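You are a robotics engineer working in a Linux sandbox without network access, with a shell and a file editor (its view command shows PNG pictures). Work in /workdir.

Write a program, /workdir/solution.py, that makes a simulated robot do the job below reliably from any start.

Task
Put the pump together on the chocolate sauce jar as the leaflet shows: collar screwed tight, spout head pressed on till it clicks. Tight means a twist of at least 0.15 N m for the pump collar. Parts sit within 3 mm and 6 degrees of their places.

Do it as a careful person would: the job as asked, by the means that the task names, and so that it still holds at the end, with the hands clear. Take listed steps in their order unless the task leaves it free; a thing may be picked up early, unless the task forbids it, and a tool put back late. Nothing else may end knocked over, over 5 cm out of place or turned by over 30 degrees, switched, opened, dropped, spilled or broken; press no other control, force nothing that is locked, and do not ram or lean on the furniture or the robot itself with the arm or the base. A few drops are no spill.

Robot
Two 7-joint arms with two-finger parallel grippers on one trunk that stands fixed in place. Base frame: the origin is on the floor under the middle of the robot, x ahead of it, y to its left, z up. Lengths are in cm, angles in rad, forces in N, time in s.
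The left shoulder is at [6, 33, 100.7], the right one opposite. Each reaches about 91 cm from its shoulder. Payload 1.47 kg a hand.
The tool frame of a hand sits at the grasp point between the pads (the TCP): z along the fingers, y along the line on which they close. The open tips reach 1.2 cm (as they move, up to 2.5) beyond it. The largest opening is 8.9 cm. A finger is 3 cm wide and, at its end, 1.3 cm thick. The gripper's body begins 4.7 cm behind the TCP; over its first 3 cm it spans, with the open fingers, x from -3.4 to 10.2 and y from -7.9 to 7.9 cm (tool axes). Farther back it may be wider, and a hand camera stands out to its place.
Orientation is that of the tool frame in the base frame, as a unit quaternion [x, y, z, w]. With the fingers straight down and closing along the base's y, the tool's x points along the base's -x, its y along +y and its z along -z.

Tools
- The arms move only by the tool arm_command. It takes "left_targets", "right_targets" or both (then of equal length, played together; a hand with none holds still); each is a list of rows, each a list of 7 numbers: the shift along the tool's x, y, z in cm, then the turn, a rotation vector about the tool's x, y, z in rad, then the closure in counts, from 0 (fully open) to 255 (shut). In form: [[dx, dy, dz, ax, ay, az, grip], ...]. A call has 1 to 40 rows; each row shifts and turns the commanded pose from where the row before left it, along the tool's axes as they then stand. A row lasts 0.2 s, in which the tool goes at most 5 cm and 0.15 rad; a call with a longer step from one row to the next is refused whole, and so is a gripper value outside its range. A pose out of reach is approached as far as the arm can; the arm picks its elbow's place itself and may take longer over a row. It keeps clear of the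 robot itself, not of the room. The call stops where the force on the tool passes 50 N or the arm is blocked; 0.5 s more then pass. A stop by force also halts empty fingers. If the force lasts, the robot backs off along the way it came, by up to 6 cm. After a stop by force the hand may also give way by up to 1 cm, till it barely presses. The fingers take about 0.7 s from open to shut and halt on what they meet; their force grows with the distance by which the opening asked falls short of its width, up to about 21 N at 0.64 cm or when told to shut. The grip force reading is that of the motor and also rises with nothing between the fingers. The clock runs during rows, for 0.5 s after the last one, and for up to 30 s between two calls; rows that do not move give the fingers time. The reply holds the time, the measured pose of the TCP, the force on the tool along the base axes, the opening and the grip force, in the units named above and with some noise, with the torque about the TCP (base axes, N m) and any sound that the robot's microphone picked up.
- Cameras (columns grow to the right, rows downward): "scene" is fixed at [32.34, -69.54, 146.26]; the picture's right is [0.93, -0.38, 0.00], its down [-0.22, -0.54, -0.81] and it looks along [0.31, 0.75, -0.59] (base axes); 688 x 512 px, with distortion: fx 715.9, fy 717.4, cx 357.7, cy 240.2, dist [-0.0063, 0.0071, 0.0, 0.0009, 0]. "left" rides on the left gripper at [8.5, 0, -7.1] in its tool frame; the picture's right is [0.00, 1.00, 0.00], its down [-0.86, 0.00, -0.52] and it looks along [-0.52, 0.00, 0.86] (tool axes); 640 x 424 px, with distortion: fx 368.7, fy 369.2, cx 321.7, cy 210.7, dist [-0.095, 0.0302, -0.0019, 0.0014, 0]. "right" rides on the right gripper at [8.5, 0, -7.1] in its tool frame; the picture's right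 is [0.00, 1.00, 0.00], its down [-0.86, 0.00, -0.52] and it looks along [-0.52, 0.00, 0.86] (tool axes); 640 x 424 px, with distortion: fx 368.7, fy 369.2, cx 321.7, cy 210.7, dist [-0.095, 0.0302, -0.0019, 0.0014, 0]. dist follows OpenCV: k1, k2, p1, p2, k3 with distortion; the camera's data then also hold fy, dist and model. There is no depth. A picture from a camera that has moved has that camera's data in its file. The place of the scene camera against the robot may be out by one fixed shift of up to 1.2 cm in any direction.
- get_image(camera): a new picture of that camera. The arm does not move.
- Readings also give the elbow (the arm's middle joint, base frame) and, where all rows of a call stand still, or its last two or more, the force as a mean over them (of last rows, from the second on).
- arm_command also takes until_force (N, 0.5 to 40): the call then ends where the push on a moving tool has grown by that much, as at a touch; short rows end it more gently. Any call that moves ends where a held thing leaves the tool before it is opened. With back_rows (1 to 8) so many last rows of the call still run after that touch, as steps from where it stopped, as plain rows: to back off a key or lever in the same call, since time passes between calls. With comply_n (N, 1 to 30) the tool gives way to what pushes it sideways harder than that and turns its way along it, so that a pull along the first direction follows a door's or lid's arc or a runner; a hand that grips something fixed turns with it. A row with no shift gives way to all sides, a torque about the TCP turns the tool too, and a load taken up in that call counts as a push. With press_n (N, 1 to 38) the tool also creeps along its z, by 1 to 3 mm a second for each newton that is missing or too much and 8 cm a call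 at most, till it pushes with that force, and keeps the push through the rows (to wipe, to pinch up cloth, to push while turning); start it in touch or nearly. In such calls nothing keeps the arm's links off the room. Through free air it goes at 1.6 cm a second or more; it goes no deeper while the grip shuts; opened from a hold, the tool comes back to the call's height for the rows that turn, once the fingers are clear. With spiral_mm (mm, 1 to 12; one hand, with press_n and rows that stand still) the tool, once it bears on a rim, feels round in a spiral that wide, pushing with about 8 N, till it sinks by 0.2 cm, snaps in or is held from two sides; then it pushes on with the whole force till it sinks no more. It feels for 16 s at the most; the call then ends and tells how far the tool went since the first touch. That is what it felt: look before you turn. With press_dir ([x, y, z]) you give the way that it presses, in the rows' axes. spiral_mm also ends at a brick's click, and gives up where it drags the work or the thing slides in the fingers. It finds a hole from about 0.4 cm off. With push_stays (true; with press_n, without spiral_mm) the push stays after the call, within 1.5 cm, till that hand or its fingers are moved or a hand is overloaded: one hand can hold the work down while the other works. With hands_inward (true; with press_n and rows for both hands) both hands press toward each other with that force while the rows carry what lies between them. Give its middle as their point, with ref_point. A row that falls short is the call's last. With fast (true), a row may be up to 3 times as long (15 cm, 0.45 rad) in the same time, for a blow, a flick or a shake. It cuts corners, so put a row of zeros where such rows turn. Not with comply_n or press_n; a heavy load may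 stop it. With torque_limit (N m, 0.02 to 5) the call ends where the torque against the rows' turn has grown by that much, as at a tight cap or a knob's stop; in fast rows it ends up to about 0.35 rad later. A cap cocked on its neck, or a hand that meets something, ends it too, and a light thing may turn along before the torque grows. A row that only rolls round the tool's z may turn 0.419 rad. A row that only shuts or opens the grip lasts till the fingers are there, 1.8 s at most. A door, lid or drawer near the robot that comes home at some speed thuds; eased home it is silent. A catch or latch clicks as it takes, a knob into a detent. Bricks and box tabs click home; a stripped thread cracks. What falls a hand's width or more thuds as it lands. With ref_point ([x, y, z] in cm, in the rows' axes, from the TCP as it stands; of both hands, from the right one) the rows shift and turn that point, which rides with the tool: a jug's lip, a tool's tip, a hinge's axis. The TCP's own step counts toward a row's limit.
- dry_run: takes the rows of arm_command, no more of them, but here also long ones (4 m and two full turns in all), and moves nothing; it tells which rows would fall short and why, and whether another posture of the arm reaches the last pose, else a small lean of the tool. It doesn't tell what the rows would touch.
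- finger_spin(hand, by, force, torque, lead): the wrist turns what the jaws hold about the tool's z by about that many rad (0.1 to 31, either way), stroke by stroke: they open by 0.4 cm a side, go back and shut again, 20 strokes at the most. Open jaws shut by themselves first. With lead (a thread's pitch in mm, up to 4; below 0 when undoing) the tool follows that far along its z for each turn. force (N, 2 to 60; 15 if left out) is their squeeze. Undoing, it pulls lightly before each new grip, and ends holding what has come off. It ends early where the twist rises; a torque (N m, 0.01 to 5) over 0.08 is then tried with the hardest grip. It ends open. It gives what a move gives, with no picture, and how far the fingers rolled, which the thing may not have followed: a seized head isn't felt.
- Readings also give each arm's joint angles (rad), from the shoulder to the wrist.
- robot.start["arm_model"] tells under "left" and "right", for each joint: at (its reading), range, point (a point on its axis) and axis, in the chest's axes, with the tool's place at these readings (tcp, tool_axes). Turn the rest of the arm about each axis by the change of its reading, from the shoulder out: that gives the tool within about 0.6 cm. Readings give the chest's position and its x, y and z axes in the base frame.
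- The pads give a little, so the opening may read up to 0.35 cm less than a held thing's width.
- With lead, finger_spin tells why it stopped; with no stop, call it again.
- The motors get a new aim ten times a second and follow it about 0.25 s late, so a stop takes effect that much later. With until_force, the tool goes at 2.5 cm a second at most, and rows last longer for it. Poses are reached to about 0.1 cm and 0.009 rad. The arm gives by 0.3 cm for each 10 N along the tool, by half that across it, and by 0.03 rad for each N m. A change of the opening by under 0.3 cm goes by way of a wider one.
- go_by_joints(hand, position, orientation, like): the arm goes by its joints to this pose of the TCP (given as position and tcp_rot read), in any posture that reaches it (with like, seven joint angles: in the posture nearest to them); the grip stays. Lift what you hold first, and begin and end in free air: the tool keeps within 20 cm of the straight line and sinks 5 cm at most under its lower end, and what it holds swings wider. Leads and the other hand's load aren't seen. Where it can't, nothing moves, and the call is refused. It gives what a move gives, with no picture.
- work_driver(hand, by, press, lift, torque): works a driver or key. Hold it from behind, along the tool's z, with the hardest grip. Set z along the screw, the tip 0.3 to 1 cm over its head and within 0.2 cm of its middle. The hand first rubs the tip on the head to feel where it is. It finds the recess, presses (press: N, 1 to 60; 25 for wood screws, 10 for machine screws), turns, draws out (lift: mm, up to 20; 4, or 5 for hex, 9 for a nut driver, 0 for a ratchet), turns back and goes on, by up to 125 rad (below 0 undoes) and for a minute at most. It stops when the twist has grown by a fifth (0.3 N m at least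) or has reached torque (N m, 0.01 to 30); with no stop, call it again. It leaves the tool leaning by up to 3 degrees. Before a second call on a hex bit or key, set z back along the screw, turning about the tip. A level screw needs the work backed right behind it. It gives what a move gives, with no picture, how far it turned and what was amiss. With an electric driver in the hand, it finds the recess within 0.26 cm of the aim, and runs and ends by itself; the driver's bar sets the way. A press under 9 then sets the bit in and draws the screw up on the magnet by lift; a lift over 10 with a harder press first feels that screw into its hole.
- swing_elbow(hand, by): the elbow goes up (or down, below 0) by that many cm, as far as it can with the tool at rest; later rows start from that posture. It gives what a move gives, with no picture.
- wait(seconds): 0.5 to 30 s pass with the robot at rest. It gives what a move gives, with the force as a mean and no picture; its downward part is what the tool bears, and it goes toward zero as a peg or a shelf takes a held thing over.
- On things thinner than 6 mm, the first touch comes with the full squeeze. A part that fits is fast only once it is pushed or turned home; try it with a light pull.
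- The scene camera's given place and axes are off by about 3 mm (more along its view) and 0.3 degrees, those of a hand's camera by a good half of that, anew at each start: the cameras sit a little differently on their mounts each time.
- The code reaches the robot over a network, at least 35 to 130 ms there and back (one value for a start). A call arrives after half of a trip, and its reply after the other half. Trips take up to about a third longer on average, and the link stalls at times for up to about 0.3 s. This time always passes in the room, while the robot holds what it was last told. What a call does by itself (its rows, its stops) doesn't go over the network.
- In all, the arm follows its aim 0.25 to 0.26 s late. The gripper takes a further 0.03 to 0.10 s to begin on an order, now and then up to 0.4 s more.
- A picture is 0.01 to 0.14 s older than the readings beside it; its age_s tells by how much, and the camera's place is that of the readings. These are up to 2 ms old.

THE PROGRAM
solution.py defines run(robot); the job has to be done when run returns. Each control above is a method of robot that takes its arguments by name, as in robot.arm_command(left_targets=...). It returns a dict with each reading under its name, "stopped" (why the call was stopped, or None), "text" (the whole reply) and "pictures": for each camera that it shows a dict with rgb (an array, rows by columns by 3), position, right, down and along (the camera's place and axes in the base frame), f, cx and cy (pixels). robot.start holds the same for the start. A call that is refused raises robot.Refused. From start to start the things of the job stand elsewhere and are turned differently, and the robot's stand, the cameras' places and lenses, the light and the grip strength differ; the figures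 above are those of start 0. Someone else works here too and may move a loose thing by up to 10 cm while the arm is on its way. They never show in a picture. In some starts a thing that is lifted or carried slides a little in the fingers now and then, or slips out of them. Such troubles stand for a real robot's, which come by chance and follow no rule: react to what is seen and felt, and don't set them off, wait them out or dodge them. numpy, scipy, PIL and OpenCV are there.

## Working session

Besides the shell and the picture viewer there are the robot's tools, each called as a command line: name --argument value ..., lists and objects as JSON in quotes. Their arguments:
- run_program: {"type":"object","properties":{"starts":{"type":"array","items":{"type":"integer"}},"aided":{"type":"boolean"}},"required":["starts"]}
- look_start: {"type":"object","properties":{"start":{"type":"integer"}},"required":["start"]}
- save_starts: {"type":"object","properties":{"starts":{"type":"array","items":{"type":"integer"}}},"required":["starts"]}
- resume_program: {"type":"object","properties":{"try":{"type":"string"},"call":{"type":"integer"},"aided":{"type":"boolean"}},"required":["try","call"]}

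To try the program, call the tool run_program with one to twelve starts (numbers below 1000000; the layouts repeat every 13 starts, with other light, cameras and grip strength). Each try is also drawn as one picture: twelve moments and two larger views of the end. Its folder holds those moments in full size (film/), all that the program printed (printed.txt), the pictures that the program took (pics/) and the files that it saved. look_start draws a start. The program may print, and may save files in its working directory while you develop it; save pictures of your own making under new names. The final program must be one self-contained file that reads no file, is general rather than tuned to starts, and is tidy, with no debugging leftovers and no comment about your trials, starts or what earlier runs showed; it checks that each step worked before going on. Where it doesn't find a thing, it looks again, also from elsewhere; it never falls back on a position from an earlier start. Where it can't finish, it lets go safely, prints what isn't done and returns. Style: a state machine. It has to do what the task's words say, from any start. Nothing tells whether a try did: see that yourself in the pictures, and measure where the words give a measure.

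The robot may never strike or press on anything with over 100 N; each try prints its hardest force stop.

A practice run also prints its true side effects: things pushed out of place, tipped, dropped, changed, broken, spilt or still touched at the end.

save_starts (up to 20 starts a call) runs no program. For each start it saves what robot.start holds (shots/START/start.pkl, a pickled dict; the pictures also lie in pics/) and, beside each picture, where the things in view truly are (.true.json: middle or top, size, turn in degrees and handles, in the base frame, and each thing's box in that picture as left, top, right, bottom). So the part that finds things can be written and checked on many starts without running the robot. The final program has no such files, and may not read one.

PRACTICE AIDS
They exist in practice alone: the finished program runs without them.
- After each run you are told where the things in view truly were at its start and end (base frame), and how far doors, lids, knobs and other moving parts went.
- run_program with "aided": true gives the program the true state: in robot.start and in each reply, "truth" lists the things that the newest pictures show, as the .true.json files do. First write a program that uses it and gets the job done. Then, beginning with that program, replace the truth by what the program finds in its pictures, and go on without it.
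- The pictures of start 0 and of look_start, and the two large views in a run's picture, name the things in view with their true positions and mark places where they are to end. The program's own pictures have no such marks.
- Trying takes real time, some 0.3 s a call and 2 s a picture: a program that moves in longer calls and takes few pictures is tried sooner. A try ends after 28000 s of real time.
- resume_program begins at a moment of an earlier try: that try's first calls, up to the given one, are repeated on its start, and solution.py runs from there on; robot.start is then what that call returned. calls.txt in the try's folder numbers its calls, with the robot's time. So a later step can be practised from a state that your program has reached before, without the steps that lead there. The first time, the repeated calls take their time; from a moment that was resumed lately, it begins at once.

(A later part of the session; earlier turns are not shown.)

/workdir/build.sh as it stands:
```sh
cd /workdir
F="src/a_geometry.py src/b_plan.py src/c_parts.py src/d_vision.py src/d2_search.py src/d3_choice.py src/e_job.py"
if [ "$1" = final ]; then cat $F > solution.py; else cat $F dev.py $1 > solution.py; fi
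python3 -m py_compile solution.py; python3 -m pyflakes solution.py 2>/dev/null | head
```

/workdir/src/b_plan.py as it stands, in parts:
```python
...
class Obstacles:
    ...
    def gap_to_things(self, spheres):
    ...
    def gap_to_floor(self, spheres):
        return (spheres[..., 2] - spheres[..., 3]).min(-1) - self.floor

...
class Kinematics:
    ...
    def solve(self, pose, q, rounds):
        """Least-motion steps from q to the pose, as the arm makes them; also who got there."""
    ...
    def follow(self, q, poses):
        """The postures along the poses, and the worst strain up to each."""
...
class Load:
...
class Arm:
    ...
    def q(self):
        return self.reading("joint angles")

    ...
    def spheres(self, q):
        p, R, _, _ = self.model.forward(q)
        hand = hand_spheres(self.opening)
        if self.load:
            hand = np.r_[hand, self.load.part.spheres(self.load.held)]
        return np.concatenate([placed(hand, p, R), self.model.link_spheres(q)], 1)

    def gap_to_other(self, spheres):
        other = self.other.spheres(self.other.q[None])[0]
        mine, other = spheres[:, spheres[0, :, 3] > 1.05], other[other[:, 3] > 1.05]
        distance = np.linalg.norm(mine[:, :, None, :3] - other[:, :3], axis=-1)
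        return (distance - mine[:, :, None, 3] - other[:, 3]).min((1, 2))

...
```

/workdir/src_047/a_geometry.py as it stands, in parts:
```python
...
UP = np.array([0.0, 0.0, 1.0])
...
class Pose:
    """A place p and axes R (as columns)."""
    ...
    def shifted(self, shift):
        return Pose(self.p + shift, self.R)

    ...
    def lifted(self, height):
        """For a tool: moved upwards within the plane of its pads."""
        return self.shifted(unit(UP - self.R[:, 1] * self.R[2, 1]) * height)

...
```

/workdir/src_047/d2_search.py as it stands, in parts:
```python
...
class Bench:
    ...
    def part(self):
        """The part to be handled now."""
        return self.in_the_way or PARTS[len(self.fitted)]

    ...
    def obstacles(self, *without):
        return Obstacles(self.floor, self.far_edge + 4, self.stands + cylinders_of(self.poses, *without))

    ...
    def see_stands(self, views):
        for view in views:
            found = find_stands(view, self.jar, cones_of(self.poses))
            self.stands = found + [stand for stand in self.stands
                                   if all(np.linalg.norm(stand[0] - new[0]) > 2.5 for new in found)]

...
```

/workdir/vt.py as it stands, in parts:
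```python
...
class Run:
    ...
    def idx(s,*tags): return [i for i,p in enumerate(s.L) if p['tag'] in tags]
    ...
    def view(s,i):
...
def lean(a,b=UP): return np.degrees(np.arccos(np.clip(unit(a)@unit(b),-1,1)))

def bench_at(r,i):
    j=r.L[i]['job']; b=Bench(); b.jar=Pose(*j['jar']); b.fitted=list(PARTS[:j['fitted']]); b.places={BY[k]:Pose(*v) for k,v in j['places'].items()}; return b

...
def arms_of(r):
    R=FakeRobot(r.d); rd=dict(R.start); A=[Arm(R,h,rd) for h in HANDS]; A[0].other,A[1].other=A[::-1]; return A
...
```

```bash
cd /workdir && cat dev.py; ls; ls -d */048* 2>/dev/null | head -20; cat smoke.py | head -60
```

```text
import pickle, time, traceback
np.set_printoptions(precision=2,suppress=True,linewidth=220)
def lean(a,b=UP): return np.degrees(np.arccos(np.clip(unit(a)@unit(b),-1,1)))
class Spy:
    """Development wrapper: logs calls and pictures."""
    def __init__(s,robot):
        s.r=robot; s.start=robot.start; s.Refused=robot.Refused; s.log=[]; s.truth={}; s.state={}; s.n=0; s.tag=''; s.hook=HOOK; s.see(robot.start)
    def see(s,o):
        s.state.update({k:v for k,v in o.items() if k not in('pictures','text','arm_model','truth')})
        for t in o.get('truth') or []: s.truth[t['name']]=t
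    def __getattr__(s,name):
        def call(**k):
            if s.hook: s.hook(name,k)
            try: o=getattr(s.r,name)(**k)
            except s.Refused as e: print('   !! refused',name,e); raise
            if name!='dry_run': s.n+=1
            s.see(o)
            extra=[l.split('; the commanded')[0] for l in o['text'].split('\n') if not l.startswith(('left_','right_','chest','clock','left joints allow','right joints allow'))]
            if name=='get_image':
                p=dict(o['pictures'][k['camera']]); p.update(tag=s.tag,cam=k['camera'],state=dict(s.state),truth=dict(s.truth),seen=[t['name'] for t in o.get('truth') or []],call=s.n,job=snapshot()); s.log.append(p)
                inh=[]
                for h in HANDS:
                    T=Pose(s.state[h+'_position'],Rotation.from_quat(s.state[h+'_tcp_rot']).as_matrix()).inverse()
                    if s.state[h+'_gripper_force']>8: inh+=[(t['name'][-6:],T.apply(t['centre']),t['tilt']) for t in o.get('truth') or [] if t['name'][-3:] not in('ard','jar') and np.linalg.norm(T.apply(t['centre']))<5.5]
                print(f'  #{s.n} pic',len(s.log)-1,k['camera'],s.tag,*(['INHAND',*inh] if inh else []))
            elif name!='dry_run':
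                h=k.get('hand') or ('left' if 'left_targets' in k else 'right')
                R=Rotation.from_quat(o[h+'_tcp_rot']).as_matrix(); opt={a:b for a,b in k.items() if a not in('left_targets','right_targets','hand','position','orientation','like','press_dir','push_stays')}
                if name[0]=='g' and np.abs(np.array(o[h+'_joint angles'])-k['like']).max()>.15: extra.append('!! other posture')
                print(f'  #{s.n} t={o["clock"]}',name[:5],h[0],len(k.get(h+'_targets',[])),opt or '',np.array(o[h+'_position']),'az %.1f tilt %.1f'%(heading(R[:,1])+90,lean(R[:,2],-UP)),'F',o[h+'_wrist_force'],'M',o[h+'_moment'],'w',o[h+'_width'],o[h+'_gripper_force'],*(['q',np.array(o[h+'_joint angles'])] if name[0]=='g' else []),*extra)
            return o
        return call
    def save(s):
        for p in s.log: p['png']=cv2.imencode('.png',p.pop('rgb'))[1]
        pickle.dump({'log':s.log,'start':{k:v for k,v in s.start.items() if k!='pictures'}},open('log.pkl','wb'))
TN={'jar':'chocolate sauce jar','barrel':'pump barrel','spring':'pump spring','plunger':'pump plunger','collar':'pump collar','spout head':'spout head'}
SPY=None; PATH=[]; JOB=None; HOOK=None
def snapshot():
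    b=JOB.bench; P=lambda p:p and (p.p,p.R)
    return dict(jar=P(b.jar),fitted=len(b.fitted),places={k.name:P(v) for k,v in b.places.items()},mount={a.hand:a.mount_error for a in JOB.arms},loads={a.hand:(a.load.part.name,P(a.load.held),a.load.width) for a in JOB.arms if a.load})
def versus(thing,pose):
    t=SPY.truth.get(TN[thing.name])
    if not t or pose is None: return ''
    c=pose.apply([2.2 if thing is HEAD else 0,0,2 if thing is SPRING else thing.length/2])
    return 'ERR %s tilt %.0f/%s yaw %.0f/%.0f'%(c-t['centre'],lean(pose.axis),t['tilt'],heading(pose.R[:,0]),wrap(t['yaw']-90))
def watch(cls,name,report):
    f=getattr(cls,name)
    def g(self,*a,**k):
        t=time.process_time(); o=f(self,*a,**k); print('  >',name,*report(self,o,*a),'cpu %.1f'%(time.process_time()-t)); return o
    setattr(cls,name,g)
watch(Bench,'see_jar',lambda b,o,*a:(o,b.jar.p,versus(JAR,b.jar)))
watch(Bench,'see_label',lambda b,o,*a:(o,'%.1f'%heading(b.jar.R[:,0]),versus(JAR,b.jar)))
watch(Bench,'see_loose',lambda b,o,p,v:(p.name,o,b.places[p].p if o else '',versus(p,b.places.get(p))))
watch(Bench,'see_on_pump',lambda b,o,p,v:(p.name,o and 'proud %.2f'%(o.p[2]-b.floor-p.seat),versus(p,o)))
def streak(b,view):
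    outward = circle(UP, np.radians(heading(b.jar.p - view.camera.p) + np.arange(-60, 61, 5)))[0]
    wall = b.jar.p + BORE_RADIUS * outward + (SPRING.seat + np.linspace(2.0, 4.2, 23))[:, None, None] * UP
    return np.percentile(sample(np.abs(view.light - cv2.GaussianBlur(view.light, (0, 0), 1.5)), view.project(wall)), 80)
watch(Bench,'see_spring_in_barrel',lambda b,o,v:(bool(o),'%.3f'%streak(b,v)))
watch(Bench,'see_rod_tip',lambda b,o,*a:(o-b.jar.p,))
watch(Bench,'see_in_hand',lambda b,o,arm,v:('change',(arm.pose@o).p-(arm.pose@arm.load.held).p,versus(arm.load.part,arm.pose@o)) if o else ('None',))
watch(Job,'lower',lambda j,o,*a:(o,'%.2f'%j.held_height,a[1:]))
_di=Job.draw_in
def draw_in(j):
    e=lambda:(j.arm.pose@j.arm.load.held).p[0]-j.bench.jar.p[0]+18.5
    a=e(); o=_di(j); print('  > edge %s %.0f %.0f'%(j.bench.part.name[:4],a,e())); return o
Job.draw_in=draw_in
_bg=best_grasps
def best_grasps(arms,b,f):
    t=time.process_time(); G=_bg(arms,b,f); print('  > grasps',len(G),'cpu %.1f'%(time.process_time()-t))
    for g in G[:1]:
        T=g.tool(b.places[b.part]); print('  >   %s c%.1f %s t%.0f h%.1f d%.1f w%.1f o%.1f az%.0f lean%.0f side%.0f'%(g.arm.hand[0],g.cost,'FIT' if g.fits else 'put',fitting_tilt(b.part,g.held),g.held.inverse().p[2],np.hypot(*g.held.inverse().p[:2]),g.width,g.opening-g.width,T.azimuth,lean(T.axis,-UP),np.degrees(np.arcsin(T.R[2,1]))))
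    return G
_go=Job.go
def go(self,arm,*p):
    o=_go(self,arm,*p)
    if not o: print('   !! no route',arm.hand,p[0].p,'az %.0f'%p[0].azimuth)
    return o
Job.go=go
_step=Job.step
def step(self,state):
    global JOB; JOB=self
    print('STATE',state.name,self.bench.part.name,'call',SPY.n); SPY.tag=state.name.lower(); PATH.append(state.name[:3].lower() if state is not State.PICK else 'PICK'+str(len(self.bench.fitted)))
    try: return _step(self,state)
    except Exception as e:
        if not isinstance(e,Stuck): print(traceback.format_exc()); print('CRASH')
        raise
Job.step=step
real_run=run
def run(robot):
    global SPY
    import io,contextlib
    SPY=spy=Spy(robot); out=io.StringIO()
    try:
        with contextlib.redirect_stdout(out):
            try: real_run(spy)
            except Exception: print(traceback.format_exc()); print('CRASH')
    finally:
        spy.save(); t=out.getvalue(); open('trace.txt','w').write(t)
        print(' '.join(PATH).replace(' dra','').replace('car ali ins che','.').replace('car ali ins pre che','.'),*[l[:150] for l in t.split('\n') if l.startswith(('Not fit','CRASH'))])
__pycache__
build.sh
cam.py
crop.py
dev.py
drops.py
ends.py
exp_drop.py
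ih.py
inject.py
kin.py
kin2.py
lib0.py
lib1.py
lib2.py
mm.py
mock.py
mont.py
p2.py
pics
proto.py
rel.py
resume.json
resume.py
runs
shape.py
shots
slides.py
smoke.py
sol_034.py
sol_035.py
sol_044.py
sol_047.py
solution.py
src
src_027
src_033
src_035
src_036
src_039
src_044
src_047
src_old
start0
t1.py
t10.py
t11.py
t12.py
t13.py
t14.py
t15.py
t16.py
t17.py
t18.py
t2.py
t3.py
t4.py
t5.py
t6.py
t7.py
t8.py
t9.py
t_ik.py
tab.py
truth_eyes.py
tw.py
v
v2.py
v3.py
verify.py
vt.py
runs/048_start131
runs/048_start132
runs/048_start133
runs/048_start134
runs/048_start135
runs/048_start136
runs/048_start137
runs/048_start138
runs/048_start139
runs/048_start140
runs/048_start142
runs/048_start310
exec(open('/workdir/vt.py').read())
for p in PARTS: print(p.name,[len(p.line_of(h)) for h in p.holds])
r=Run('/workdir/runs/033_start26'); A=arms_of(r); done=set()
for i in r.idx('pick'):
    b=bench_at(r,i); t=time.time(); ok=b.see_loose(b.part,[r.view(i)])
    G=best_grasps(A,b,[]) if ok else []
    print(i,b.part.name,ok,ok and 'axis %s'%b.places[b.part].axis,G and show(G[0],b),'%.1fs'%(time.time()-t))
b=bench_at(r,32); b.places.pop(COLLAR,None); b.see_loose(COLLAR,[r.view(31),r.view(32)]); print(heading(b.places[COLLAR].axis),len(best_nudges(A,b)))
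r=Run('/workdir/runs/033_start35'); v=r.view(37); b=bench_at(r,37); b.see_jar([v]); print(b.see_on_pump(COLLAR,v).p)
```

```bash
cd /workdir && cat src/d2_search.py | sed -n 60,240p; cat src/d3_choice.py
```

```text
    return stands


def match(part, pose, view, evidence, centre, slack):
    """How well the part's silhouette fills a patch round that pixel, and the pose where it does so best."""
    middle = pose.apply(part.middle)
    shape = view.silhouette(part.cones_at(pose.shifted(view.at_height(centre, middle[2]) - middle)), MARGIN)
    x, y, w, h = np.array(cv2.boundingRect(shape)) + [-6, -6, 12, 12]
    slack = min(slack, x, y, shape.shape[1] - x - w, shape.shape[0] - y - h)
    if slack < 0:
        return 0.0, pose
    inside = shape[y:y + h, x:x + w]
    around = cv2.dilate(inside, disc(5)) - inside
    kernel = (inside / inside.sum() - around / around.sum()).astype(np.float32) / 2
    scores = cv2.matchTemplate(evidence[y - slack:y + h + slack, x - slack:x + w + slack], kernel, cv2.TM_CCORR)
    _, score, _, offset = cv2.minMaxLoc(scores)
    return score, pose.shifted(view.at_height(centre + offset - slack, middle[2]) - middle)


def sightings(part, view, height, covers):
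    """(Score, pose) for the ways in which the part, resting at that height, matches a patch of its colour."""
    hidden = cv2.dilate(view.silhouette(covers), disc(4))
    colour, known = view.colours[part.colour], view.free & view.table & (hidden == 0)
    evidence = np.pad((2 * colour - 1) * known, MARGIN).astype(np.float32)
    patches = cv2.morphologyEx(((colour > 0.5) & known).astype(np.uint8), cv2.MORPH_OPEN, disc(2))
    _, _, stats, centres = cv2.connectedComponentsWithStats(patches)
    rests, found = [part.resting(*rest) for rest in part.rests], []
    for (_, _, wide, tall, area), centre in zip(stats[1:], centres[1:]):
        if 1.5 < area / view.scale(view.at_height(centre, height + 2)) ** 2 < 130:
            slack = max(wide, tall) // 2 + 4
            for rest in rests:
                ways = [match(part, Pose(UP * height, yaw(turn)) @ rest, view, evidence, centre, slack)
                        for turn in range(0, 1 if part.looks_round(rest) else 360, 12)]
                found.append(max(ways, key=lambda way: way[0]))
    return found


class Bench:
    """What is known of the things: the jar, the parts fitted to it, and where the others are."""

    def __init__(self):
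        self.jar = None
        self.fitted = []
        self.places = {}
        self.stands = []
        self.in_the_way = None

    @property
    def part(self):
        """The part to be handled now."""
        return self.in_the_way or PARTS[len(self.fitted)]

    @property
    def floor(self):
        return self.jar.p[2]

    @property
    def far_edge(self):
        return self.jar.p[0] + 21

    @property
    def pump(self):
        return {JAR: self.jar, **{part: self.jar.raised(part.seat) for part in self.fitted}}

    @property
    def poses(self):
        return {**self.pump, **self.places}

    def obstacles(self, *without):
        return Obstacles(self.floor, self.far_edge + 4, self.stands + cylinders_of(self.poses, *without))

    def alone(self, part):
        """Just this part as an obstacle, on a floor at its lowest point."""
        pose = self.places[part]
        return Obstacles(part.lowest(pose), np.inf, cylinders_of({part: pose}))

    def see_jar(self, views):
        """Bring the jar's place up to date, and tell whether enough of it was seen."""
        def fitted_near(place):
            guess = Pose([*place[:2], self.floor], self.jar.R)
            found = fit(JAR, guess, views, shifts(0.4, *LEVEL), covers=cones_of(self.poses, JAR))
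            return found if sum(trace.outline.sum() for trace in found.traces) > 35 else Fit(guess)

        seen = fitted_near(self.jar.p)
        if not seen.good and (elsewhere := find_jar(views)):
            seen = fitted_near(elsewhere.p)
        if seen.good:
            self.jar = seen.pose
        return seen.good

    def see_label(self, views):
        label = find_label(views, self.jar)
        if label is not None:
            self.jar = Pose(self.jar.p, yaw(label))
        return label is not None

    def see_stands(self, views):
        for view in views:
            found = find_stands(view, self.jar, cones_of(self.poses))
            self.stands = found + [stand for stand in self.stands
                                   if all(np.linalg.norm(stand[0] - new[0]) > 2.5 for new in found)]

    def see_loose(self, part, views):
        """Bring a loose part's place up to date, and tell whether it was seen."""
        expected = [self.places.pop(part)] if part in self.places else []
        covers = cones_of(self.poses)
        found = sorted((way for view in views for way in sightings(part, view, self.floor, covers)),
                       key=lambda way: -way[0])
        guesses = expected + [pose for score, pose in found if score > 0.3 and pose.p[0] < self.far_edge + 4][:10]
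        if not guesses:
            return False
        if part is COLLAR:  # on its side, only the bore tells which end is which
            guesses += [part.end_for_end(guess) for guess in guesses if not part.looks_round(guess)]

        def fitted_near(guess, *freedoms):
            spin = [] if part.looks_round(guess) else turns(6, UP)
            if part is HEAD and abs(guess.axis[2]) < 0.5 and not freedoms:
                spin += turns(25 if guess.R[2, 0] > 0.5 else 2, guess.axis)
            return fit(part, guess, views, [*shifts(0.4, *LEVEL), *spin, *freedoms], guess.apply(part.middle), covers)

        fits = [fitted_near(guess) for guess in guesses]
        best = max(fits, key=lambda one: one.quality + one.good + 0.1 * bool(expected and one is fits[0]))
        if not best.good and len(views) > 1:
            askew = fitted_near(best.pose, *shifts(0.7, UP), *turns(8, *LEVEL)[:2 if part is HEAD else 0])
            best = askew if askew.support > 0.7 else best
        if best.good:
            self.places[part] = best.pose
        return best.good

    def see_on_pump(self, part, view):
        """The part's pose if it stands on the pump, fitted or not; else None."""
        covers = cones_of(self.poses, part)
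        freedoms = shifts(0.4, UP) + shifts(0.15, *(LEVEL if view.camera.axis[2] < -0.9 else [view.camera.R[:, 0]]))
        if part is HEAD:
            freedoms += turns(10, UP)
        fits = [fit(part, Pose(self.jar.p + UP * height, yaw(turn)), [view], freedoms, covers=covers)
                for height in (part.seat, part.seat + 0.9) for turn in range(0, 360, 20 if part is HEAD else 360)]
        best = max(fits, key=lambda one: one.quality if part is HEAD else one.support)
        if not best.good and part in (COLLAR, HEAD):
            perched = [fit(part, Pose(self.jar.p + UP * height, yaw(turn)), [view],
                           shifts(0.4, *LEVEL, UP) + turns(12, *LEVEL, UP), covers=covers)
                       for height in (part.entry - 0.3, part.seat + 2)
                       for turn in range(0, 360, 30 if part is HEAD else 360)]
            best = max(perched, key=lambda one: one.quality)
        return best.pose if best.good and best.pose.p[2] > self.floor + part.seat - 0.6 else None

    def see_spring_in_barrel(self, view):
        """The spring's pose if its coils streak the far wall of the bore, which is otherwise smooth; else None."""
        away = heading(self.jar.p - view.camera.p)
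        outward = circle(UP, np.radians(away + np.arange(-60, 61, 5)))[0]
        wall = self.jar.p + BORE_RADIUS * outward + (SPRING.seat + np.linspace(2.0, 4.2, 23))[:, None, None] * UP
        streaks = np.abs(view.light - cv2.GaussianBlur(view.light, (0, 0), 1.5))
        return self.jar.raised(SPRING.seat) if np.percentile(sample(streaks, view.project(wall)), 80) > 0.032 else None

    def see_rod_tip(self, views):
        guess = self.poses[PLUNGER]
        seen = fit(PLUNGER, guess, views, shifts(0.2, *LEVEL, UP) + turns(1.5, *LEVEL),
                   guess.apply(PLUNGER.middle), cones_of(self.poses, PLUNGER))
        return (seen.pose if seen.good else guess).apply(UP * PLUNGER.length)

    def see_in_hand(self, arm, views):
        """The held part in the tool frame, or None. The pictures count the more, the more it has slid."""
        tool, part = arm.pose, arm.load.part
        before, (x, y, z), pads = tool @ arm.load.held, tool.R.T, tool.apply(UP)

        def fitted_near(guess, spread):
            freedoms = shifts(0.25 * spread, x, z) + shifts(0.06, y) + turns(3.5 * spread, y)
            return fit(part, guess, views, freedoms + (turns(4, UP) if part is HEAD else []),
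                       pads, cones_of(self.poses, part))

        best = fitted_near(before, 1)
        if best.support < 0.68:
            slid = [fitted_near(before.turned(rotation(y * np.radians(swing)), pads).shifted(x * across + z * out), 2)
                    for swing in range(-30, 31, 15) for across in (-1.2, 0, 1.2) for out in (0, 1.3)]
            best = fitted_near(max([best, *slid], key=lambda one: one.quality).pose, 1)
        slide = np.linalg.norm(best.pose.p - before.p)
        return tool.inverse() @ before.towards(best.pose, slide ** 2 / (slide ** 2 + 0.2 ** 2)) if best.good else None


# ---------------------------------------------------------------------------
# Choosing how to take, fit and set down the part whose turn it is
# ---------------------------------------------------------------------------

HOLD_AXES = np.array([tool_axes(azimuth, tilt) for tilt in range(-180, 180, 15) for azimuth in range(0, 360, 10)])
DETOUR_COST = 2.0


@dataclass
class Grasp:
    cost: float
    held: Pose  # the part in the tool frame
    width: float
    opening: float
    fits: bool  # whether the part can go on the pump in this grasp
    arm: Arm = None

    def tool(self, part_pose):
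        return part_pose @ self.held.inverse()


def facing(arm, bench):
    return heading(bench.jar.p - arm.model.shoulder)


def fitting_tilt(part, held):
    """The fingers' tilt when they hold the part upright."""
    x, _, z = part.right_way_up(held).axis
    return np.degrees(np.arctan2(x, -z))


def can_fit(bench, helds, width):
    """For each of these poses in the tool frame, whether the hand can set the part on the pump so, and open again."""
    part, pump = bench.part, Obstacles(bench.floor, np.inf, cylinders_of(bench.pump))
    tilts = np.array([fitting_tilt(part, held) for held in helds])
    tools = [bench.jar.raised(part.release) @ part.right_way_up(held).inverse() for held in helds]
    hands = placed(np.r_[hand_spheres(width), hand_spheres(width + 2.0)], *stacked(tools))
    return (tilts > 25) & (tilts < 110) & (pump.gap(hands) > 0.3)


def placements(arm, bench, held):
    """(Cost, turn) for the ways in which the arm can hold the part upright over the pump, the best first."""
    offsets = np.arange(-60, 61, 15)
    headings = facing(arm, bench) - held.inverse().azimuth + offsets
    costs = np.abs(offsets) / 150 + arm.strains(
        [Pose(bench.jar.p + UP * bench.part.entry, yaw(turn)) @ held.inverse() for turn in headings])
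    if bench.part is HEAD:
        costs += np.abs(wrap(headings - heading(bench.jar.R[:, 0]))) / 100
    return [(costs[i], headings[i]) for i in costs.argsort() if np.isfinite(costs[i])]


def ways_down(part, held, width):
    """(Cost, tool pose) for the ways to set the part down on the origin, not upside down, the best first."""
    hand, ways = np.r_[hand_spheres(width), hand_spheres(width + 2.0)], []
    for tilt in range(-40, 61, 5):
        tool = Pose(np.zeros(3), tool_axes(0, tilt))
        pose = tool @ held
        fall = max(0.0, part.lowest(pose) + 0.1 - (tool.apply(hand[:, :3])[:, 2] - hand[:, 3]).min())
        lean = np.degrees(np.arccos(np.clip(pose.axis[2], -1, 1)))
        askew = min(abs(lean - tip) for tip, _ in part.rests if tip < 120)
        middle = pose.apply(part.middle)
        ways.append((askew / 15 + 2 * fall + max(0.0, middle[2] - part.lowest(pose) - max(part.length / 2, 2.5)),
                     tool.shifted([*-middle[:2], fall - part.lowest(pose)])))
    return sorted(ways, key=lambda way: way[0])


def set_downs(arm, bench):
    """Tool poses that leave the arm's load on a free spot of the board, the best first."""
    load = arm.load
    costs, tools = zip(*((cost, Pose(bench.jar.p + [x, arm.side * y, 0], yaw(turn)) @ tool)
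                         for cost, tool in ways_down(load.part, load.held, load.width)[:3]
                         for x in (-9, -5, -1) for y in (-13, 13, 17, 21, 25) for turn in range(0, 360, 30)))
    spheres = np.r_[hand_spheres(load.width + 2.0), load.part.spheres(load.held)]
    gap = bench.obstacles().gap_to_things(placed(spheres, *stacked(tools)))
    costs = costs + arm.strains(tools) + np.where(gap > 0.8, np.maximum(0, 6 - gap) / 2, np.inf)
    return [tools[i] for i in costs.argsort() if np.isfinite(costs[i])]


def clear_grasps(bench):
    """The grasps for which the hand can come down on the part where it is: the best for each turn of the hand."""
    part, pose = bench.part, bench.places[bench.part]
    others, itself = bench.obstacles(part), bench.alone(part)
    R = pose.R @ HOLD_AXES
    R = R[(R[:, 2, 2] < -0.45) & (np.abs(R[:, 2, 1]) < 0.45)]
    rise = unit(UP - R[:, :, 1] * R[:, 2:, 1])
    tilts = np.array([fitting_tilt(part, Pose(pose.p, axes.T @ pose.R)) for axes in R])
    slant = np.minimum(np.abs(tilts - part.tilt) / 45, 1.5) + 3 * np.abs(R[:, 2, 1])
    least, best = np.full(len(R), np.inf), {}
    for short, slack, hold in itertools.product((0.0, 1.3, 2.6), (2.2, 1.1), part.holds):
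        shut, opened = hand_spheres(hold.width + 0.5), hand_spheres(hold.width + slack)
        p = pose.apply(UP * hold.height) - R[:, :, 2] * short
        sunk = np.clip(hold.width / 7, 0.2, 0.5) - itself.gap_to_floor(placed(np.r_[shut, opened], p, R))
        p += rise * np.maximum(sunk, 0)[:, None] / rise[:, 2:]
        x, _, z = np.einsum("nmi,nij->jnm", pose.apply(part.line_of(hold)) - p[:, None], R)
        bite = np.minimum(1.5 - np.abs(x), tip_reach(hold.width) - z).max(1)
        costs = slant + hold.cost + short / 3 + (2.2 - slack) / 2 + 2 * np.maximum(0, 1.0 - bite)
        helds = [Pose(*tool).inverse() @ pose for tool in zip(p, R)]
        fits = can_fit(bench, helds, hold.width)
        costs += DETOUR_COST * ~fits
        worth = np.flatnonzero((bite > 0.35) & (costs < least))
        way = np.concatenate([placed(hand, (p + rise * up)[worth], R[worth])
                              for hand, up in [(shut, 0), *((opened, up) for up in (0, 1, 2, 4, 7, 10))]], 1)
        for i, gap, own_gap in zip(worth, others.gap_to_things(way), itself.gap_to_things(way)):
            cost = costs[i] + max(0, 1.8 - gap)
            if gap > 0.25 and own_gap > 0.1 and cost < least[i]:
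                least[i] = cost
                best[i] = Grasp(cost, helds[i], hold.width, hold.width + slack, fits[i])
    return list(best.values())


def best_grasps(arms, bench, failures):
    """The grasps in which an arm can take the part and then fit it, or else set it down better, the best first."""
    part, pose = bench.part, bench.places[bench.part]
    options = clear_grasps(bench)
    tools = [option.tool(pose) for option in options]
    grasps = [replace(option, arm=arm, cost=option.cost + strain + max(0, 12 - arm.side * pose.p[1]) / 40
                      + 2 * sum(tool.is_near(failure, 3, 35) for failure in failures))
              for arm in (arms if options else ()) for option, tool, strain in zip(options, tools, arm.strains(tools))
              if np.isfinite(strain)]
    best = []
    for grasp in sorted(grasps, key=lambda grasp: grasp.cost):
        if len(best) >= 8 and grasp.cost > best[7].cost:
            break
        held = part.right_way_up(grasp.held)
        ways = placements(grasp.arm, bench, held) if grasp.fits else ways_down(part, held, grasp.width)
        if ways and (grasp.fits or ways[0][0] < 3):
            grasp.cost += ways[0][0]
            best = sorted([*best, grasp], key=lambda grasp: grasp.cost)
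    return best


def touching_tools(bench, count=20000):
    """A sample of poses (p, R) at which the shut finger tips skim the board and meet the part but nothing else."""
    part, pose, hand = bench.part, bench.places[bench.part], hand_spheres(0.0)
    draw = np.random.default_rng(0).uniform
    angles = draw([-180, -55, -35], [180, 40, 35], (count, 3))
    R = Rotation.from_euler("ZYX", angles, degrees=True).as_matrix() @ tool_axes(0, 0)
    p = pose.apply(part.middle * draw(0.2, 1.8, (count, 1))) + draw(-2, 2, (count, 3)) - 2 * R[:, :, 2]
    p[:, 2] += 0.25 - bench.obstacles().gap_to_floor(placed(hand, p, R))
    hands = placed(hand, p, R)
    keep = (bench.obstacles(part).gap_to_things(hands) > 0.25) & (bench.alone(part).gap_to_things(hands) < -0.45)
    return p[keep], R[keep]


def best_nudges(arms, bench):
    """(Arm, start, end) for strokes of the shut finger tips that shove the part to more room, the best first."""
    part, pose, hand = bench.part, bench.places[bench.part], hand_spheres(0.0)
    others, middle = bench.obstacles(part), pose.apply(part.middle)
    tools, strokes = list(zip(*touching_tools(bench)))[:90], []
    for way in circle(UP, np.radians(np.arange(0, 360, 15)))[0]:
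        shoves = np.linspace(0, 6, 9)[:, None] * way
        room = others.gap_to_things(np.array([part.spheres(pose.shifted(shove)) for shove in shoves]))
        x, y, _ = (middle + shoves - bench.jar.p).T
        worth = (np.minimum(others.gap_to_things(np.c_[middle + shoves, np.zeros(9)][:, None]), 8)
                 - np.maximum(0, x) / 2 - 2 * np.maximum(0, -11 - x) - np.maximum(0, np.abs(y) - 27))
        gains = np.where(np.minimum.accumulate(room) > min(room[0], 0) - 0.3, worth - worth[0], 0)
        for p, R in tools if gains.max() > 1 else ():
            line = p + np.arange(-12, 7, 0.75)[:, None] * way
            hands = placed(hand, line, np.broadcast_to(R, (len(line), 3, 3)))
            first = max(0, (bench.alone(part).gap_to_things(hands) < 0).argmax() - 2)
            gaps = np.minimum.accumulate(others.gap_to_things(hands[first:first + 11]))[2:]
            gain = np.where(gaps > 0.25, gains - np.maximum(0, 1.2 - gaps), 0)
            off_middle = abs(np.cross(way, p + 2 * R[:, 2] - middle)[2]) / part.length
            if gain.max() > 0.5:
                last = first + 2 + gain.argmax()
                strokes.append((4 * off_middle - gain.max(), Pose(line[first], R), Pose(line[last], R)))
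    nudges = [(cost + strain, arm, start, end) for arm in (arms if strokes else ())
              for (cost, start, end), strain in zip(strokes, arm.strains([start for _, start, _ in strokes]))
              if np.isfinite(strain)]
    return [nudge[1:] for nudge in sorted(nudges, key=lambda nudge: nudge[0])]
```

```bash
cd /workdir && cat vt.py; grep -h "> edge" runs/048_start*/trace.txt | awk '$4<9' | head -40; grep -c "" runs/048_start132/trace.txt
```

```text
# offline harness for the vision code
import sys,pickle,time,glob
sys.path.insert(0,'/workdir')
exec(''.join(open('/workdir/src/'+f).read() for f in('a_geometry.py','b_plan.py','c_parts.py','d_vision.py','d2_search.py','d3_choice.py')))
from mont import load,mont
np.set_printoptions(precision=2,suppress=True,linewidth=200)
TN={'barrel':'pump barrel','spring':'pump spring','plunger':'pump plunger','collar':'pump collar','spout head':'spout head'}
def true_pose(t,part):
    if part is JAR: return Pose([*t['centre'][:2],74.8],yaw(t['yaw']-90))
    R=yaw(t['yaw']-90)@rotation([0,np.radians(t['tilt']),0]) if t['tilt']>15 else yaw(t['yaw']-90)
    return Pose(np.array(t['centre'])-R@[2.2 if part is HEAD else 0,0,(2 if part is SPRING else part.length/2)],R)
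BY={p.name:p for p in PARTS}
class FA:
    def __init__(s,hand): s.hand=hand; s.mount_error=np.zeros(6); s.load=None
class Run:
    def __init__(s,d):
        s.d=d if '/' in str(d) else f'/workdir/runs/026_start{d}'; s.L=load(s.d); s.arms={h:FA(h) for h in HANDS}; s.arms['left'].other=s.arms['right']; s.arms['right'].other=s.arms['left']; s.c={}
    def idx(s,*tags): return [i for i,p in enumerate(s.L) if p['tag'] in tags]
    def tool(s,i,h=None):
        p=s.L[i]; h=h or p['cam']; return Pose(p['state'][h+'_position'],Rotation.from_quat(p['state'][h+'_tcp_rot']).as_matrix())
    def view(s,i):
        if i not in s.c:
            p=s.L[i]
            for h,a in s.arms.items(): a.pose=s.tool(i,h); a.opening=p['state'][h+'_width']
            if 'job' in p:
                for h,a in s.arms.items():
                    a.mount_error=p['job']['mount'][h]; l=p['job']['loads'].get(h); a.load=l and Load(BY[l[0]],Pose(*l[1]),l[2],None)
            s.c[i]=View(s.arms[p['cam']],p); s.c[i].rgb=p['rgb']
        return s.c[i]
    def true(s,i,part): return true_pose(s.L[i]['truth'][TN.get(part.name,'chocolate sauce jar')],part)
def draw(view,thing,pose,covers=(),size=420,zoom=None,margin=25):
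    t=Trace(view,thing,pose,covers,4); im=view.rgb.copy(); im=(255*(im/255.)**.7).astype(np.uint8); im[~view.free,2]=170
    px=t.pixels if len(t.pixels) else view.project(pose.p)[None]
    c=(px.min(0)+px.max(0))/2; z=zoom or size/((px.max(0)-px.min(0)).max()+2*margin)
    out=cv2.warpAffine(im,np.array([[z,0,size/2-z*c[0]],[0,z,size/2-z*c[1]]]),(size,size),flags=cv2.INTER_CUBIC)
    if len(t.pixels):
        f,st=t.peaks()
        for p,o,g in zip(px,t.outline,(np.abs(f)<1.6)&(st>.2)): cv2.circle(out,tuple(np.round(((p-c)*z+size/2)*8).astype(int)),8,((0,255,0) if o else (0,200,255)) if g else ((255,0,0) if o else (255,0,255)),-1,shift=3)
    return out
X,Y,Z=np.eye(3)
def shape_report(thing,items):
    """items: (view,pose,covers). Per rim: dh, dr suggested by the residuals."""
    D={}
    for v,P,cov in items:
        t=Trace(v,thing,P,cov,5)
        if not len(t.points): continue
        f,st=t.peaks(); L=t.points; rad=np.hypot(L[:,0],L[:,1]); e=L*[1,1,0]/rad[:,None]
        d=lambda q:((v.project(P.apply(L+.01*q))-t.pixels)*t.normals).sum(1)*100
        Jh,Jr=d(UP),d(e); keys={(round(c[k][2],3),round(c[2+k],3)) for c in thing.cones for k in(0,1) if c[k][0]==0}|set(thing.bores)
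        for j in range(len(L)):
            k=(round(L[j,2],3),round(rad[j],3))
            if k not in keys: k=('line',round(rad[j],3)) if any(abs(rad[j]-q[1])<1e-3 for q in keys) else None
            if k: D.setdefault(k,[]).append((Jh[j],Jr[j],f[j],st[j],t.outline[j]))
    for k,a in sorted(D.items(),key=str):
        a=np.array(a); x=np.zeros(2)
        for _ in range(8):
            w=a[:,3]/(1+(a[:,2]-a[:,:2]@x)**2); x=np.linalg.solve(a[:,:2].T@(a[:,:2]*w[:,None])+np.eye(2)*(50+len(a)*.3),a[:,:2].T@(w*a[:,2]))
        print('  ',thing.name,k,'n',len(a),'outline %.2f'%a[:,4].mean(),'strength %.2f'%a[:,3].mean(),'dh,dr',np.round(x,3),'mad %.2f'%np.median(np.abs(a[:,2]-a[:,:2]@x)))
def calibrated(s):
    r=Run(s); ii=r.idx('calib'); T=r.true(ii[0],JAR)
    fits=[fit(JAR,T,[r.view(i)],shifts(.5,X,Y,Z)) for i in ii]
    r.jar=calibrate(T,fits,list(r.arms.values())); r.fits=fits; r.c={}; r.T=T; return r
ALL=(2,3,4,5,7,8,9,10,11,12,13)
import os
def cached(s):
    f=f'/tmp/cal_{str(s).replace("/","_")}.pkl'
    if os.path.exists(f):
        r=Run(s); r.jar,m=pickle.load(open(f,'rb')); r.jar=Pose(*r.jar)
        for h in HANDS: r.arms[h].mount_error=m[h]
        return r
    r=calibrated(s); pickle.dump(((r.jar.p,r.jar.R),{h:a.mount_error for h,a in r.arms.items()}),open(f,'wb')); return r
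def nearpart(r,i):
    P=r.tool(i).p-7*UP; return min((p for p in PARTS if TN[p.name] in r.L[i]['seen']),key=lambda p:np.linalg.norm(r.L[i]['truth'][TN[p.name]]['centre']-P))

def lean(a,b=UP): return np.degrees(np.arccos(np.clip(unit(a)@unit(b),-1,1)))

def bench_at(r,i):
    j=r.L[i]['job']; b=Bench(); b.jar=Pose(*j['jar']); b.fitted=list(PARTS[:j['fitted']]); b.places={BY[k]:Pose(*v) for k,v in j['places'].items()}; return b

class FakeRobot:
    def __init__(s,d): s.start=pickle.load(open(d+'/log.pkl','rb'))['start']
def arms_of(r):
    R=FakeRobot(r.d); rd=dict(R.start); A=[Arm(R,h,rd) for h in HANDS]; A[0].other,A[1].other=A[::-1]; return A
def show(g,b):
    T=g.tool(b.places[b.part]); return '%s c%.1f %s t%.0f h%.1f d%.1f w%.1f o%.1f az%.0f lean%.0f side%.0f'%(g.arm.hand[0],g.cost,'FIT' if g.fits else 'put',fitting_tilt(b.part,g.held),g.held.inverse().p[2],np.hypot(*g.held.inverse().p[:2]),g.width,g.opening-g.width,T.azimuth,lean(T.axis,-UP),np.degrees(np.arcsin(T.R[2,1])))
def sketch(b,extra=(),text='',size=360,span=18,centre=None):
    c=b.places[b.part].apply(b.part.middle) if centre is None else centre; im=np.full((size,size,3),235,np.uint8); k=size/2/span
    px=lambda P:np.round(np.stack([size/2-(P[...,1]-c[1])*k,size/2-(P[...,0]-c[0])*k],-1)).astype(np.int32)
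    def cone(f,t,r0,r1,col):
        a,_=circle(unit(t-f),np.linspace(0,6.3,32)); cv2.fillConvexPoly(im,cv2.convexHull(px(np.r_[f+r0*a,t+r1*a])),col)
    for f,t,r in b.stands: cone(f,t,r,r,(190,150,90))
    for th,P in b.poses.items():
        for q in th.cones_at(P): cone(*q,(220,30,30) if th is b.part else (90,90,90))
    for S,col in extra:
        for s in S: cv2.circle(im,tuple(px(s[:3]).tolist()),max(1,int(s[3]*k)),col,1)
    cv2.putText(im,text,(3,14),0,.45,(0,0,0)); return im
  > edge coll 6 13
  > edge spri 5 5
  > edge spou 4 4
  > edge spri 4 9
  > edge coll 6 7
  > edge barr 7 7
  > edge spri 8 12
  > edge spou 5 12
  > edge spri 7 10
  > edge plun 6 13
  > edge spou 7 7
  > edge spri 6 6
  > edge spri 8 8
  > edge spou 5 8
  > edge coll 4 13
  > edge coll 8 13
  > edge barr 7 9
  > edge spou 4 8
548
```

```bash
cd /workdir && cat > t19.py <<'E'
exec(open('/workdir/vt.py').read())
import re
for s in (131,132,133,134,135,136,137,138,139,140,142,310):
    r=Run(f'/workdir/runs/048_start{s}'); A=arms_of(r); pk=r.idx('pick'); al=r.idx('align')
    for i in pk:
        nxt=[j for j in range(i+1,len(r.L))][:1]
        if not nxt or r.L[nxt[0]]['tag']!='align': continue
        j=nxt[0]; b=bench_at(r,i); part=b.part
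        if part not in b.places: continue
        P=b.places[part]; e=P.p[0]-b.jar.p[0]+18.5
        if e>9: continue
        h=r.L[i]['cam']; arm=[a for a in A if a.hand==h][0]; arm.readings.update(r.L[i]['state'])
        b.see_stands([r.view(k) for k in r.idx('survey')[:2]]); 
        l=r.L[j]['job']['loads'][h]; held=Pose(*l[1]); arm.load=Load(part,held,l[2],None); b.places.pop(part)
        top=arm.pose; t=top.lifted(-2.5); q,_=arm.model.solve(t,arm.q[None],6); arm.readings[h+'_joint angles']=q[0]; arm.readings[h+'_width']=l[2]
        print(s,part.name,h,'edge %.0f'%e,'y %.0f'%P.p[1],'jar',b.jar.p,'az %.0f lean %.0f'%(t.azimuth,lean(t.axis,-UP)))
        for up in (0,4):
            line=[t.shifted([x,0,up*min(1,x/3)]) for x in np.arange(0,13,1.5)]
            ps,st=arm.model.follow(q,line); O=b.obstacles(); S=arm.spheres(ps[:,0])
            print('   up',up,'strain',st[:,0],'things',O.gap_to_things(S),'floor %.1f'%O.gap_to_floor(S).min(),'other %.0f'%arm.gap_to_other(S).min())
        arm.load=None
E
python3 t19.py 2>&1 | cut -c1-200 | head -70
```

```text
131 collar left edge 6 y 12 jar [74.54  1.03 74.8 ] az -0 lean 45
   up 0 strain [0.12 0.21 0.3  0.4  0.5  0.59 0.68 0.75 0.8 ] things [ 3.63  2.6   1.82  1.38  1.26  1.43  1.94  0.89 -0.31] floor 2.3 other 35
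   up 4 strain [0.12 0.33 0.47 0.51 0.54 0.57 0.6  0.63 0.67] things [3.63 4.15 5.44 4.44 3.56 2.85 2.34 2.08 1.57] floor 2.3 other 33
132 spring left edge 5 y 20 jar [74.49  6.03 74.81] az -0 lean 45
   up 0 strain [0.   0.   0.04 0.14 0.24 0.35 0.46 0.57 0.67] things [ 3.14  1.67  0.29 -0.22 -0.85 -0.17  0.55  1.6   1.75] floor 3.7 other 42
   up 4 strain [0.   0.12 0.33 0.39 0.44 0.49 0.53 0.57 0.6 ] things [ 3.14  2.34  1.9   0.44 -0.76 -0.13  1.3   2.79  4.05] floor 3.7 other 40
132 spout head left edge 4 y 5 jar [74.56  6.13 74.81] az 60 lean 45
   up 0 strain [0.   0.   0.   0.   0.   0.   0.23 0.63 1.29] things [ 3.04  1.54  0.05 -1.43 -2.9  -4.32 -5.25 -5.29 -5.61] floor 3.1 other 24
   up 4 strain [0.   0.   0.   0.   0.   0.   0.28 0.69 1.41] things [ 3.04  1.54  0.05 -1.43 -2.77 -2.77 -2.77 -2.77 -3.91] floor 3.1 other 24
133 spring left edge 4 y 10 jar [69.46  0.98 74.79] az -0 lean 45
   up 0 strain [0.   0.   0.   0.   0.   0.   0.   0.   0.03] things [5.   3.74 2.66 1.94 1.8  1.8  1.31 1.38 0.  ] floor 3.7 other 31
   up 4 strain [0.   0.   0.   0.   0.   0.   0.   0.   0.03] things [5.   4.05 4.17 3.33 2.88 2.92 2.33 1.83 1.58] floor 3.7 other 31
133 collar right edge 6 y -2 jar [69.48  0.98 74.79] az 0 lean 45
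   up 0 strain [0. 0. 0. 0. 0. 0. 0. 0. 0.] things [ 4.51  3.01  1.51  0.02 -1.47 -2.96 -4.4  -5.17 -5.99] floor 2.1 other 34
   up 4 strain [0. 0. 0. 0. 0. 0. 0. 0. 0.] things [ 4.51  3.01  1.51  0.02 -1.01 -1.92 -3.12 -4.11 -4.68] floor 2.1 other 33
134 barrel right edge 7 y -11 jar [69.49  1.   74.83] az 101 lean 27
   up 0 strain [0.   0.   0.   0.24 0.61 1.18  inf  inf  inf] things [ 1.3   0.01 -1.02 -1.02 -2.1  -2.81 -3.6  -3.99 -4.35] floor 4.5 other 23
   up 4 strain [0.   0.   0.15 0.48 0.93  inf  inf  inf  inf] things [ 1.3   1.22  1.62  0.26 -1.22 -2.47 -2.43 -2.92 -3.14] floor 4.5 other 23
135 spring left edge 8 y 27 jar [69.49 -3.95 74.82] az 0 lean 45
   up 0 strain [0. 0. 0. 0. 0. 0. 0. 0. 0.] things [8.68 7.78 7.06 6.56 6.32 6.37 6.7  7.28 8.06] floor 3.7 other 50
   up 4 strain [0. 0. 0. 0. 0. 0. 0. 0. 0.] things [ 8.68  8.71  9.36  8.98  8.8   8.83  9.08  9.53 10.15] floor 3.7 other 50
135 spout head right edge 5 y -25 jar [69.42 -3.8  74.82] az -57 lean 45
   up 0 strain [0.02 0.02 0.02 0.02 0.02 0.02 0.02 0.02 0.02] things [10.16  9.3   8.54  7.89  7.37  7.    6.62  5.58  4.5 ] floor 3.2 other 42
   up 4 strain [0.02 0.02 0.02 0.02 0.02 0.02 0.02 0.02 0.02] things [10.16  9.52  9.4   8.81  8.34  8.01  7.83  7.78  7.35] floor 3.2 other 42
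137 spring left edge 7 y 19 jar [69.52 11.02 74.82] az -0 lean 45
   up 0 strain [0. 0. 0. 0. 0. 0. 0. 0. 0.] things [ 4.04  3.53  2.81  1.79  0.95  0.34 -0.36 -0.88 -1.36] floor 3.6 other 49
   up 4 strain [0. 0. 0. 0. 0. 0. 0. 0. 0.] things [4.04 3.83 2.81 1.79 0.95 0.34 0.04 0.03 0.05] floor 3.6 other 49
137 plunger right edge 6 y -4 jar [69.51 11.   74.82] az 29 lean 12
   up 0 strain [0.   0.   0.   0.   0.   0.   0.   0.   0.29] things [3.29 3.23 3.32 2.98 2.43 1.63 0.85 0.32 0.08] floor 4.5 other 38
   up 4 strain [0.   0.   0.   0.   0.   0.   0.   0.04 0.44] things [3.29 4.97 4.96 4.76 4.43 3.86 3.48 3.29 3.22] floor 4.5 other 38
137 spout head left edge 7 y 9 jar [69.86 11.01 74.82] az -22 lean 45
   up 0 strain [0.   0.   0.   0.   0.12 0.28 0.45 0.63 0.83] things [ 2.99  1.49 -0.01 -1.5  -2.98 -4.45 -5.41 -6.03 -5.25] floor 3.2 other 37
   up 4 strain [0.   0.   0.19 0.31 0.44 0.56 0.68 0.78 0.85] things [ 2.99  1.49 -0.01 -1.08 -1.91 -2.62 -3.26 -4.27 -4.43] floor 3.2 other 36
138 spring left edge 8 y 12 jar [74.5   1.03 74.83] az 40 lean 45
   up 0 strain [0. 0. 0. 0. 0. 0. 0. 0. 0.] things [ 1.19 -0.27 -0.74 -0.88 -0.88 -0.88 -1.11 -1.33 -1.33] floor 3.6 other 34
   up 4 strain [0. 0. 0. 0. 0. 0. 0. 0. 0.] things [1.19 0.99 1.33 1.62 1.85 1.35 1.3  1.7  1.99] floor 3.6 other 34
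138 spout head right edge 5 y -13 jar [74.78  0.86 74.83] az 132 lean 45
   up 0 strain [0.04 0.41 0.95  inf  inf  inf  inf  inf  inf] things [5.99 5.66 5.27 5.29 5.65 5.72 5.77 5.82 5.86] floor 1.6 other 49
   up 4 strain [0.04 0.43 1.08  inf  inf  inf  inf  inf  inf] things [5.99 5.75 6.   6.12 6.21 6.33 6.46 6.59 6.73] floor 3.2 other 48
139 collar right edge 4 y -12 jar [69.51 -3.99 74.82] az -0 lean 45
   up 0 strain [0. 0. 0. 0. 0. 0. 0. 0. 0.] things [ 7.29  5.93  4.58  3.26  2.01  0.84 -0.17 -0.95 -1.37] floor 2.2 other 42
   up 4 strain [0. 0. 0. 0. 0. 0. 0. 0. 0.] things [ 7.29  5.93  4.58  3.26  2.01  0.84 -0.17 -0.95 -1.25] floor 2.2 other 42
140 collar right edge 8 y -19 jar [69.49 -4.06 74.84] az -0 lean 45
   up 0 strain [0. 0. 0. 0. 0. 0. 0. 0. 0.] things [8.8  7.95 7.21 6.1  4.95 3.89 2.95 2.16 1.57] floor 2.2 other 50
   up 4 strain [0. 0. 0. 0. 0. 0. 0. 0. 0.] things [8.8  7.95 7.21 6.6  5.68 4.75 3.98 3.38 2.98] floor 2.2 other 49
142 spring right edge 8 y -5 jar [74.47 -4.   74.85] az 0 lean 45
   up 0 strain [0. 0. 0. 0. 0. 0. 0. 0. 0.] things [ 1.91  0.41 -1.08 -2.56 -3.71 -4.5  -5.17 -5.79 -4.52] floor 3.6 other 36
   up 4 strain [0. 0. 0. 0. 0. 0. 0. 0. 0.] things [ 1.91  0.41 -0.75 -1.1  -2.26 -3.74 -4.   -4.   -4.  ] floor 3.6 other 36
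310 barrel right edge 6 y -10 jar [69.47 -3.98 74.81] az 89 lean 12
   up 0 strain [0.   0.   0.   0.24 0.61 1.19  inf  inf  inf] things [ 1.58  0.82  0.31  0.1  -0.87 -2.35 -3.34 -3.57 -3.88] floor 4.3 other 28
   up 4 strain [0.   0.   0.1  0.41 0.83  inf  inf  inf  inf] things [ 1.58  1.82  1.69  0.51 -0.87 -2.35 -2.91 -3.11 -3.34] floor 4.5 other 28
310 spout head right edge 4 y -20 jar [69.32 -3.89 74.81] az 162 lean 45
   up 0 strain [0.01 0.22 0.84 1.91  inf  inf  inf  inf  inf] things [6.49 5.64 4.93 4.38 4.54 4.64 4.75 4.88 5.02] floor 2.5 other 50
   up 4 strain [0.01 0.34 1.17  inf  inf  inf  inf  inf  inf] things [6.49 5.97 6.02 5.42 5.35 5.27 5.23 5.22 5.24] floor 3.2 other 50
```

```bash
cd /workdir && python3 smoke.py 2>&1 | tail -8 | cut -c1-160; bash build.sh final; awk 'length>120' solution.py | wc -l; grep -nE "print\(|open\(|pickle|truth" solution.py; cp solution.py sol_049.py; rm -rf src_049; cp -r src src_049; cat v2.py | head -40
```

```text
26 collar True axis [0. 0. 1.] r c0.0 FIT t45 h3.3 d0.0 w4.8 o2.2 az0 lean45 side0 3.6s
30 collar True axis [ 0.  0. -1.] r c3.7 put t150 h-0.2 d0.0 w4.8 o2.2 az210 lean30 side-0 4.1s
33 collar True axis [ 0.52  0.86 -0.  ] r c0.3 FIT t60 h3.3 d0.7 w4.8 o2.2 az59 lean30 side0 2.5s
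45 collar True axis [ 0.  0. -1.] r c3.7 put t150 h-0.2 d0.0 w4.8 o2.2 az210 lean30 side-0 4.0s
48 collar True axis [0.51 0.86 0.  ] r c0.3 FIT t60 h3.2 d0.7 w4.8 o2.2 az60 lean30 side0 1.8s
59 spout head True axis [0. 0. 1.] l c0.2 FIT t45 h3.3 d0.0 w3.8 o2.2 az-5 lean45 side0 6.1s
59.607250080046455 0
[69.56 -4.04 87.3 ]
0
1410:            print(f"Not fitted: {missing}. {reason}")
exec(open('/workdir/verify.py').read())
# usage: v2.py RUN start:x:y:headyaw ...
ims=[]; ends=[]
for a in sys.argv[2:]:
    s,x,y,hy=a.split(':'); d=f'/workdir/runs/{sys.argv[1]}_start{s}'
    F=sorted(f for f in glob.glob(d+'/pics/*.json') if 'scene' not in f and 'true' not in f and '/000_' not in f)
    jar=Pose([float(x),float(y),74.8]); kinds=''; last=None
    for f in F:
        v,T=view_of(f); tilt=lean(T.axis,-UP)
        k='S' if abs(T.p[2]-105.8)<2.2 and abs(tilt-40)<1.5 else 'x' if abs(tilt-88)<1 else 'c' if abs(tilt-75)<1 and T.p[2]>92 else 'p' if T.p[2]<94 else '.'
        kinds+=k
        if k=='c': last=v
    J=fit(JAR,jar,[last],shifts(.3,*LEVEL,UP)).pose; lab=find_label([last],J)
    print(s,kinds,'label %.1f spout %.0f diff %.1f'%(wrap(lab-180),float(hy)+90,wrap(float(hy)-90-lab)))
    e=cv2.imread(sorted(glob.glob(d+'/film/*.png'))[-1]); ends.append((s,e,v.rgb[...,::-1]))
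rows=[]
for s,e,t in ends:
    h,w=e.shape[:2]; e=cv2.resize(e[int(h*.2):int(h*.75),int(w*.3):int(w*.75)],(240,220),interpolation=cv2.INTER_CUBIC); t=cv2.resize(t[80:330,195:445],(220,220))
    im=np.hstack([e,t]); cv2.putText(im,s,(4,16),0,.6,(0,255,255),2); rows.append(im)
while len(rows)%3: rows.append(rows[0]*0)
cv2.imwrite('v/a.png',np.vstack([np.hstack(rows[k:k+3]) for k in range(0,len(rows),3)]))
```

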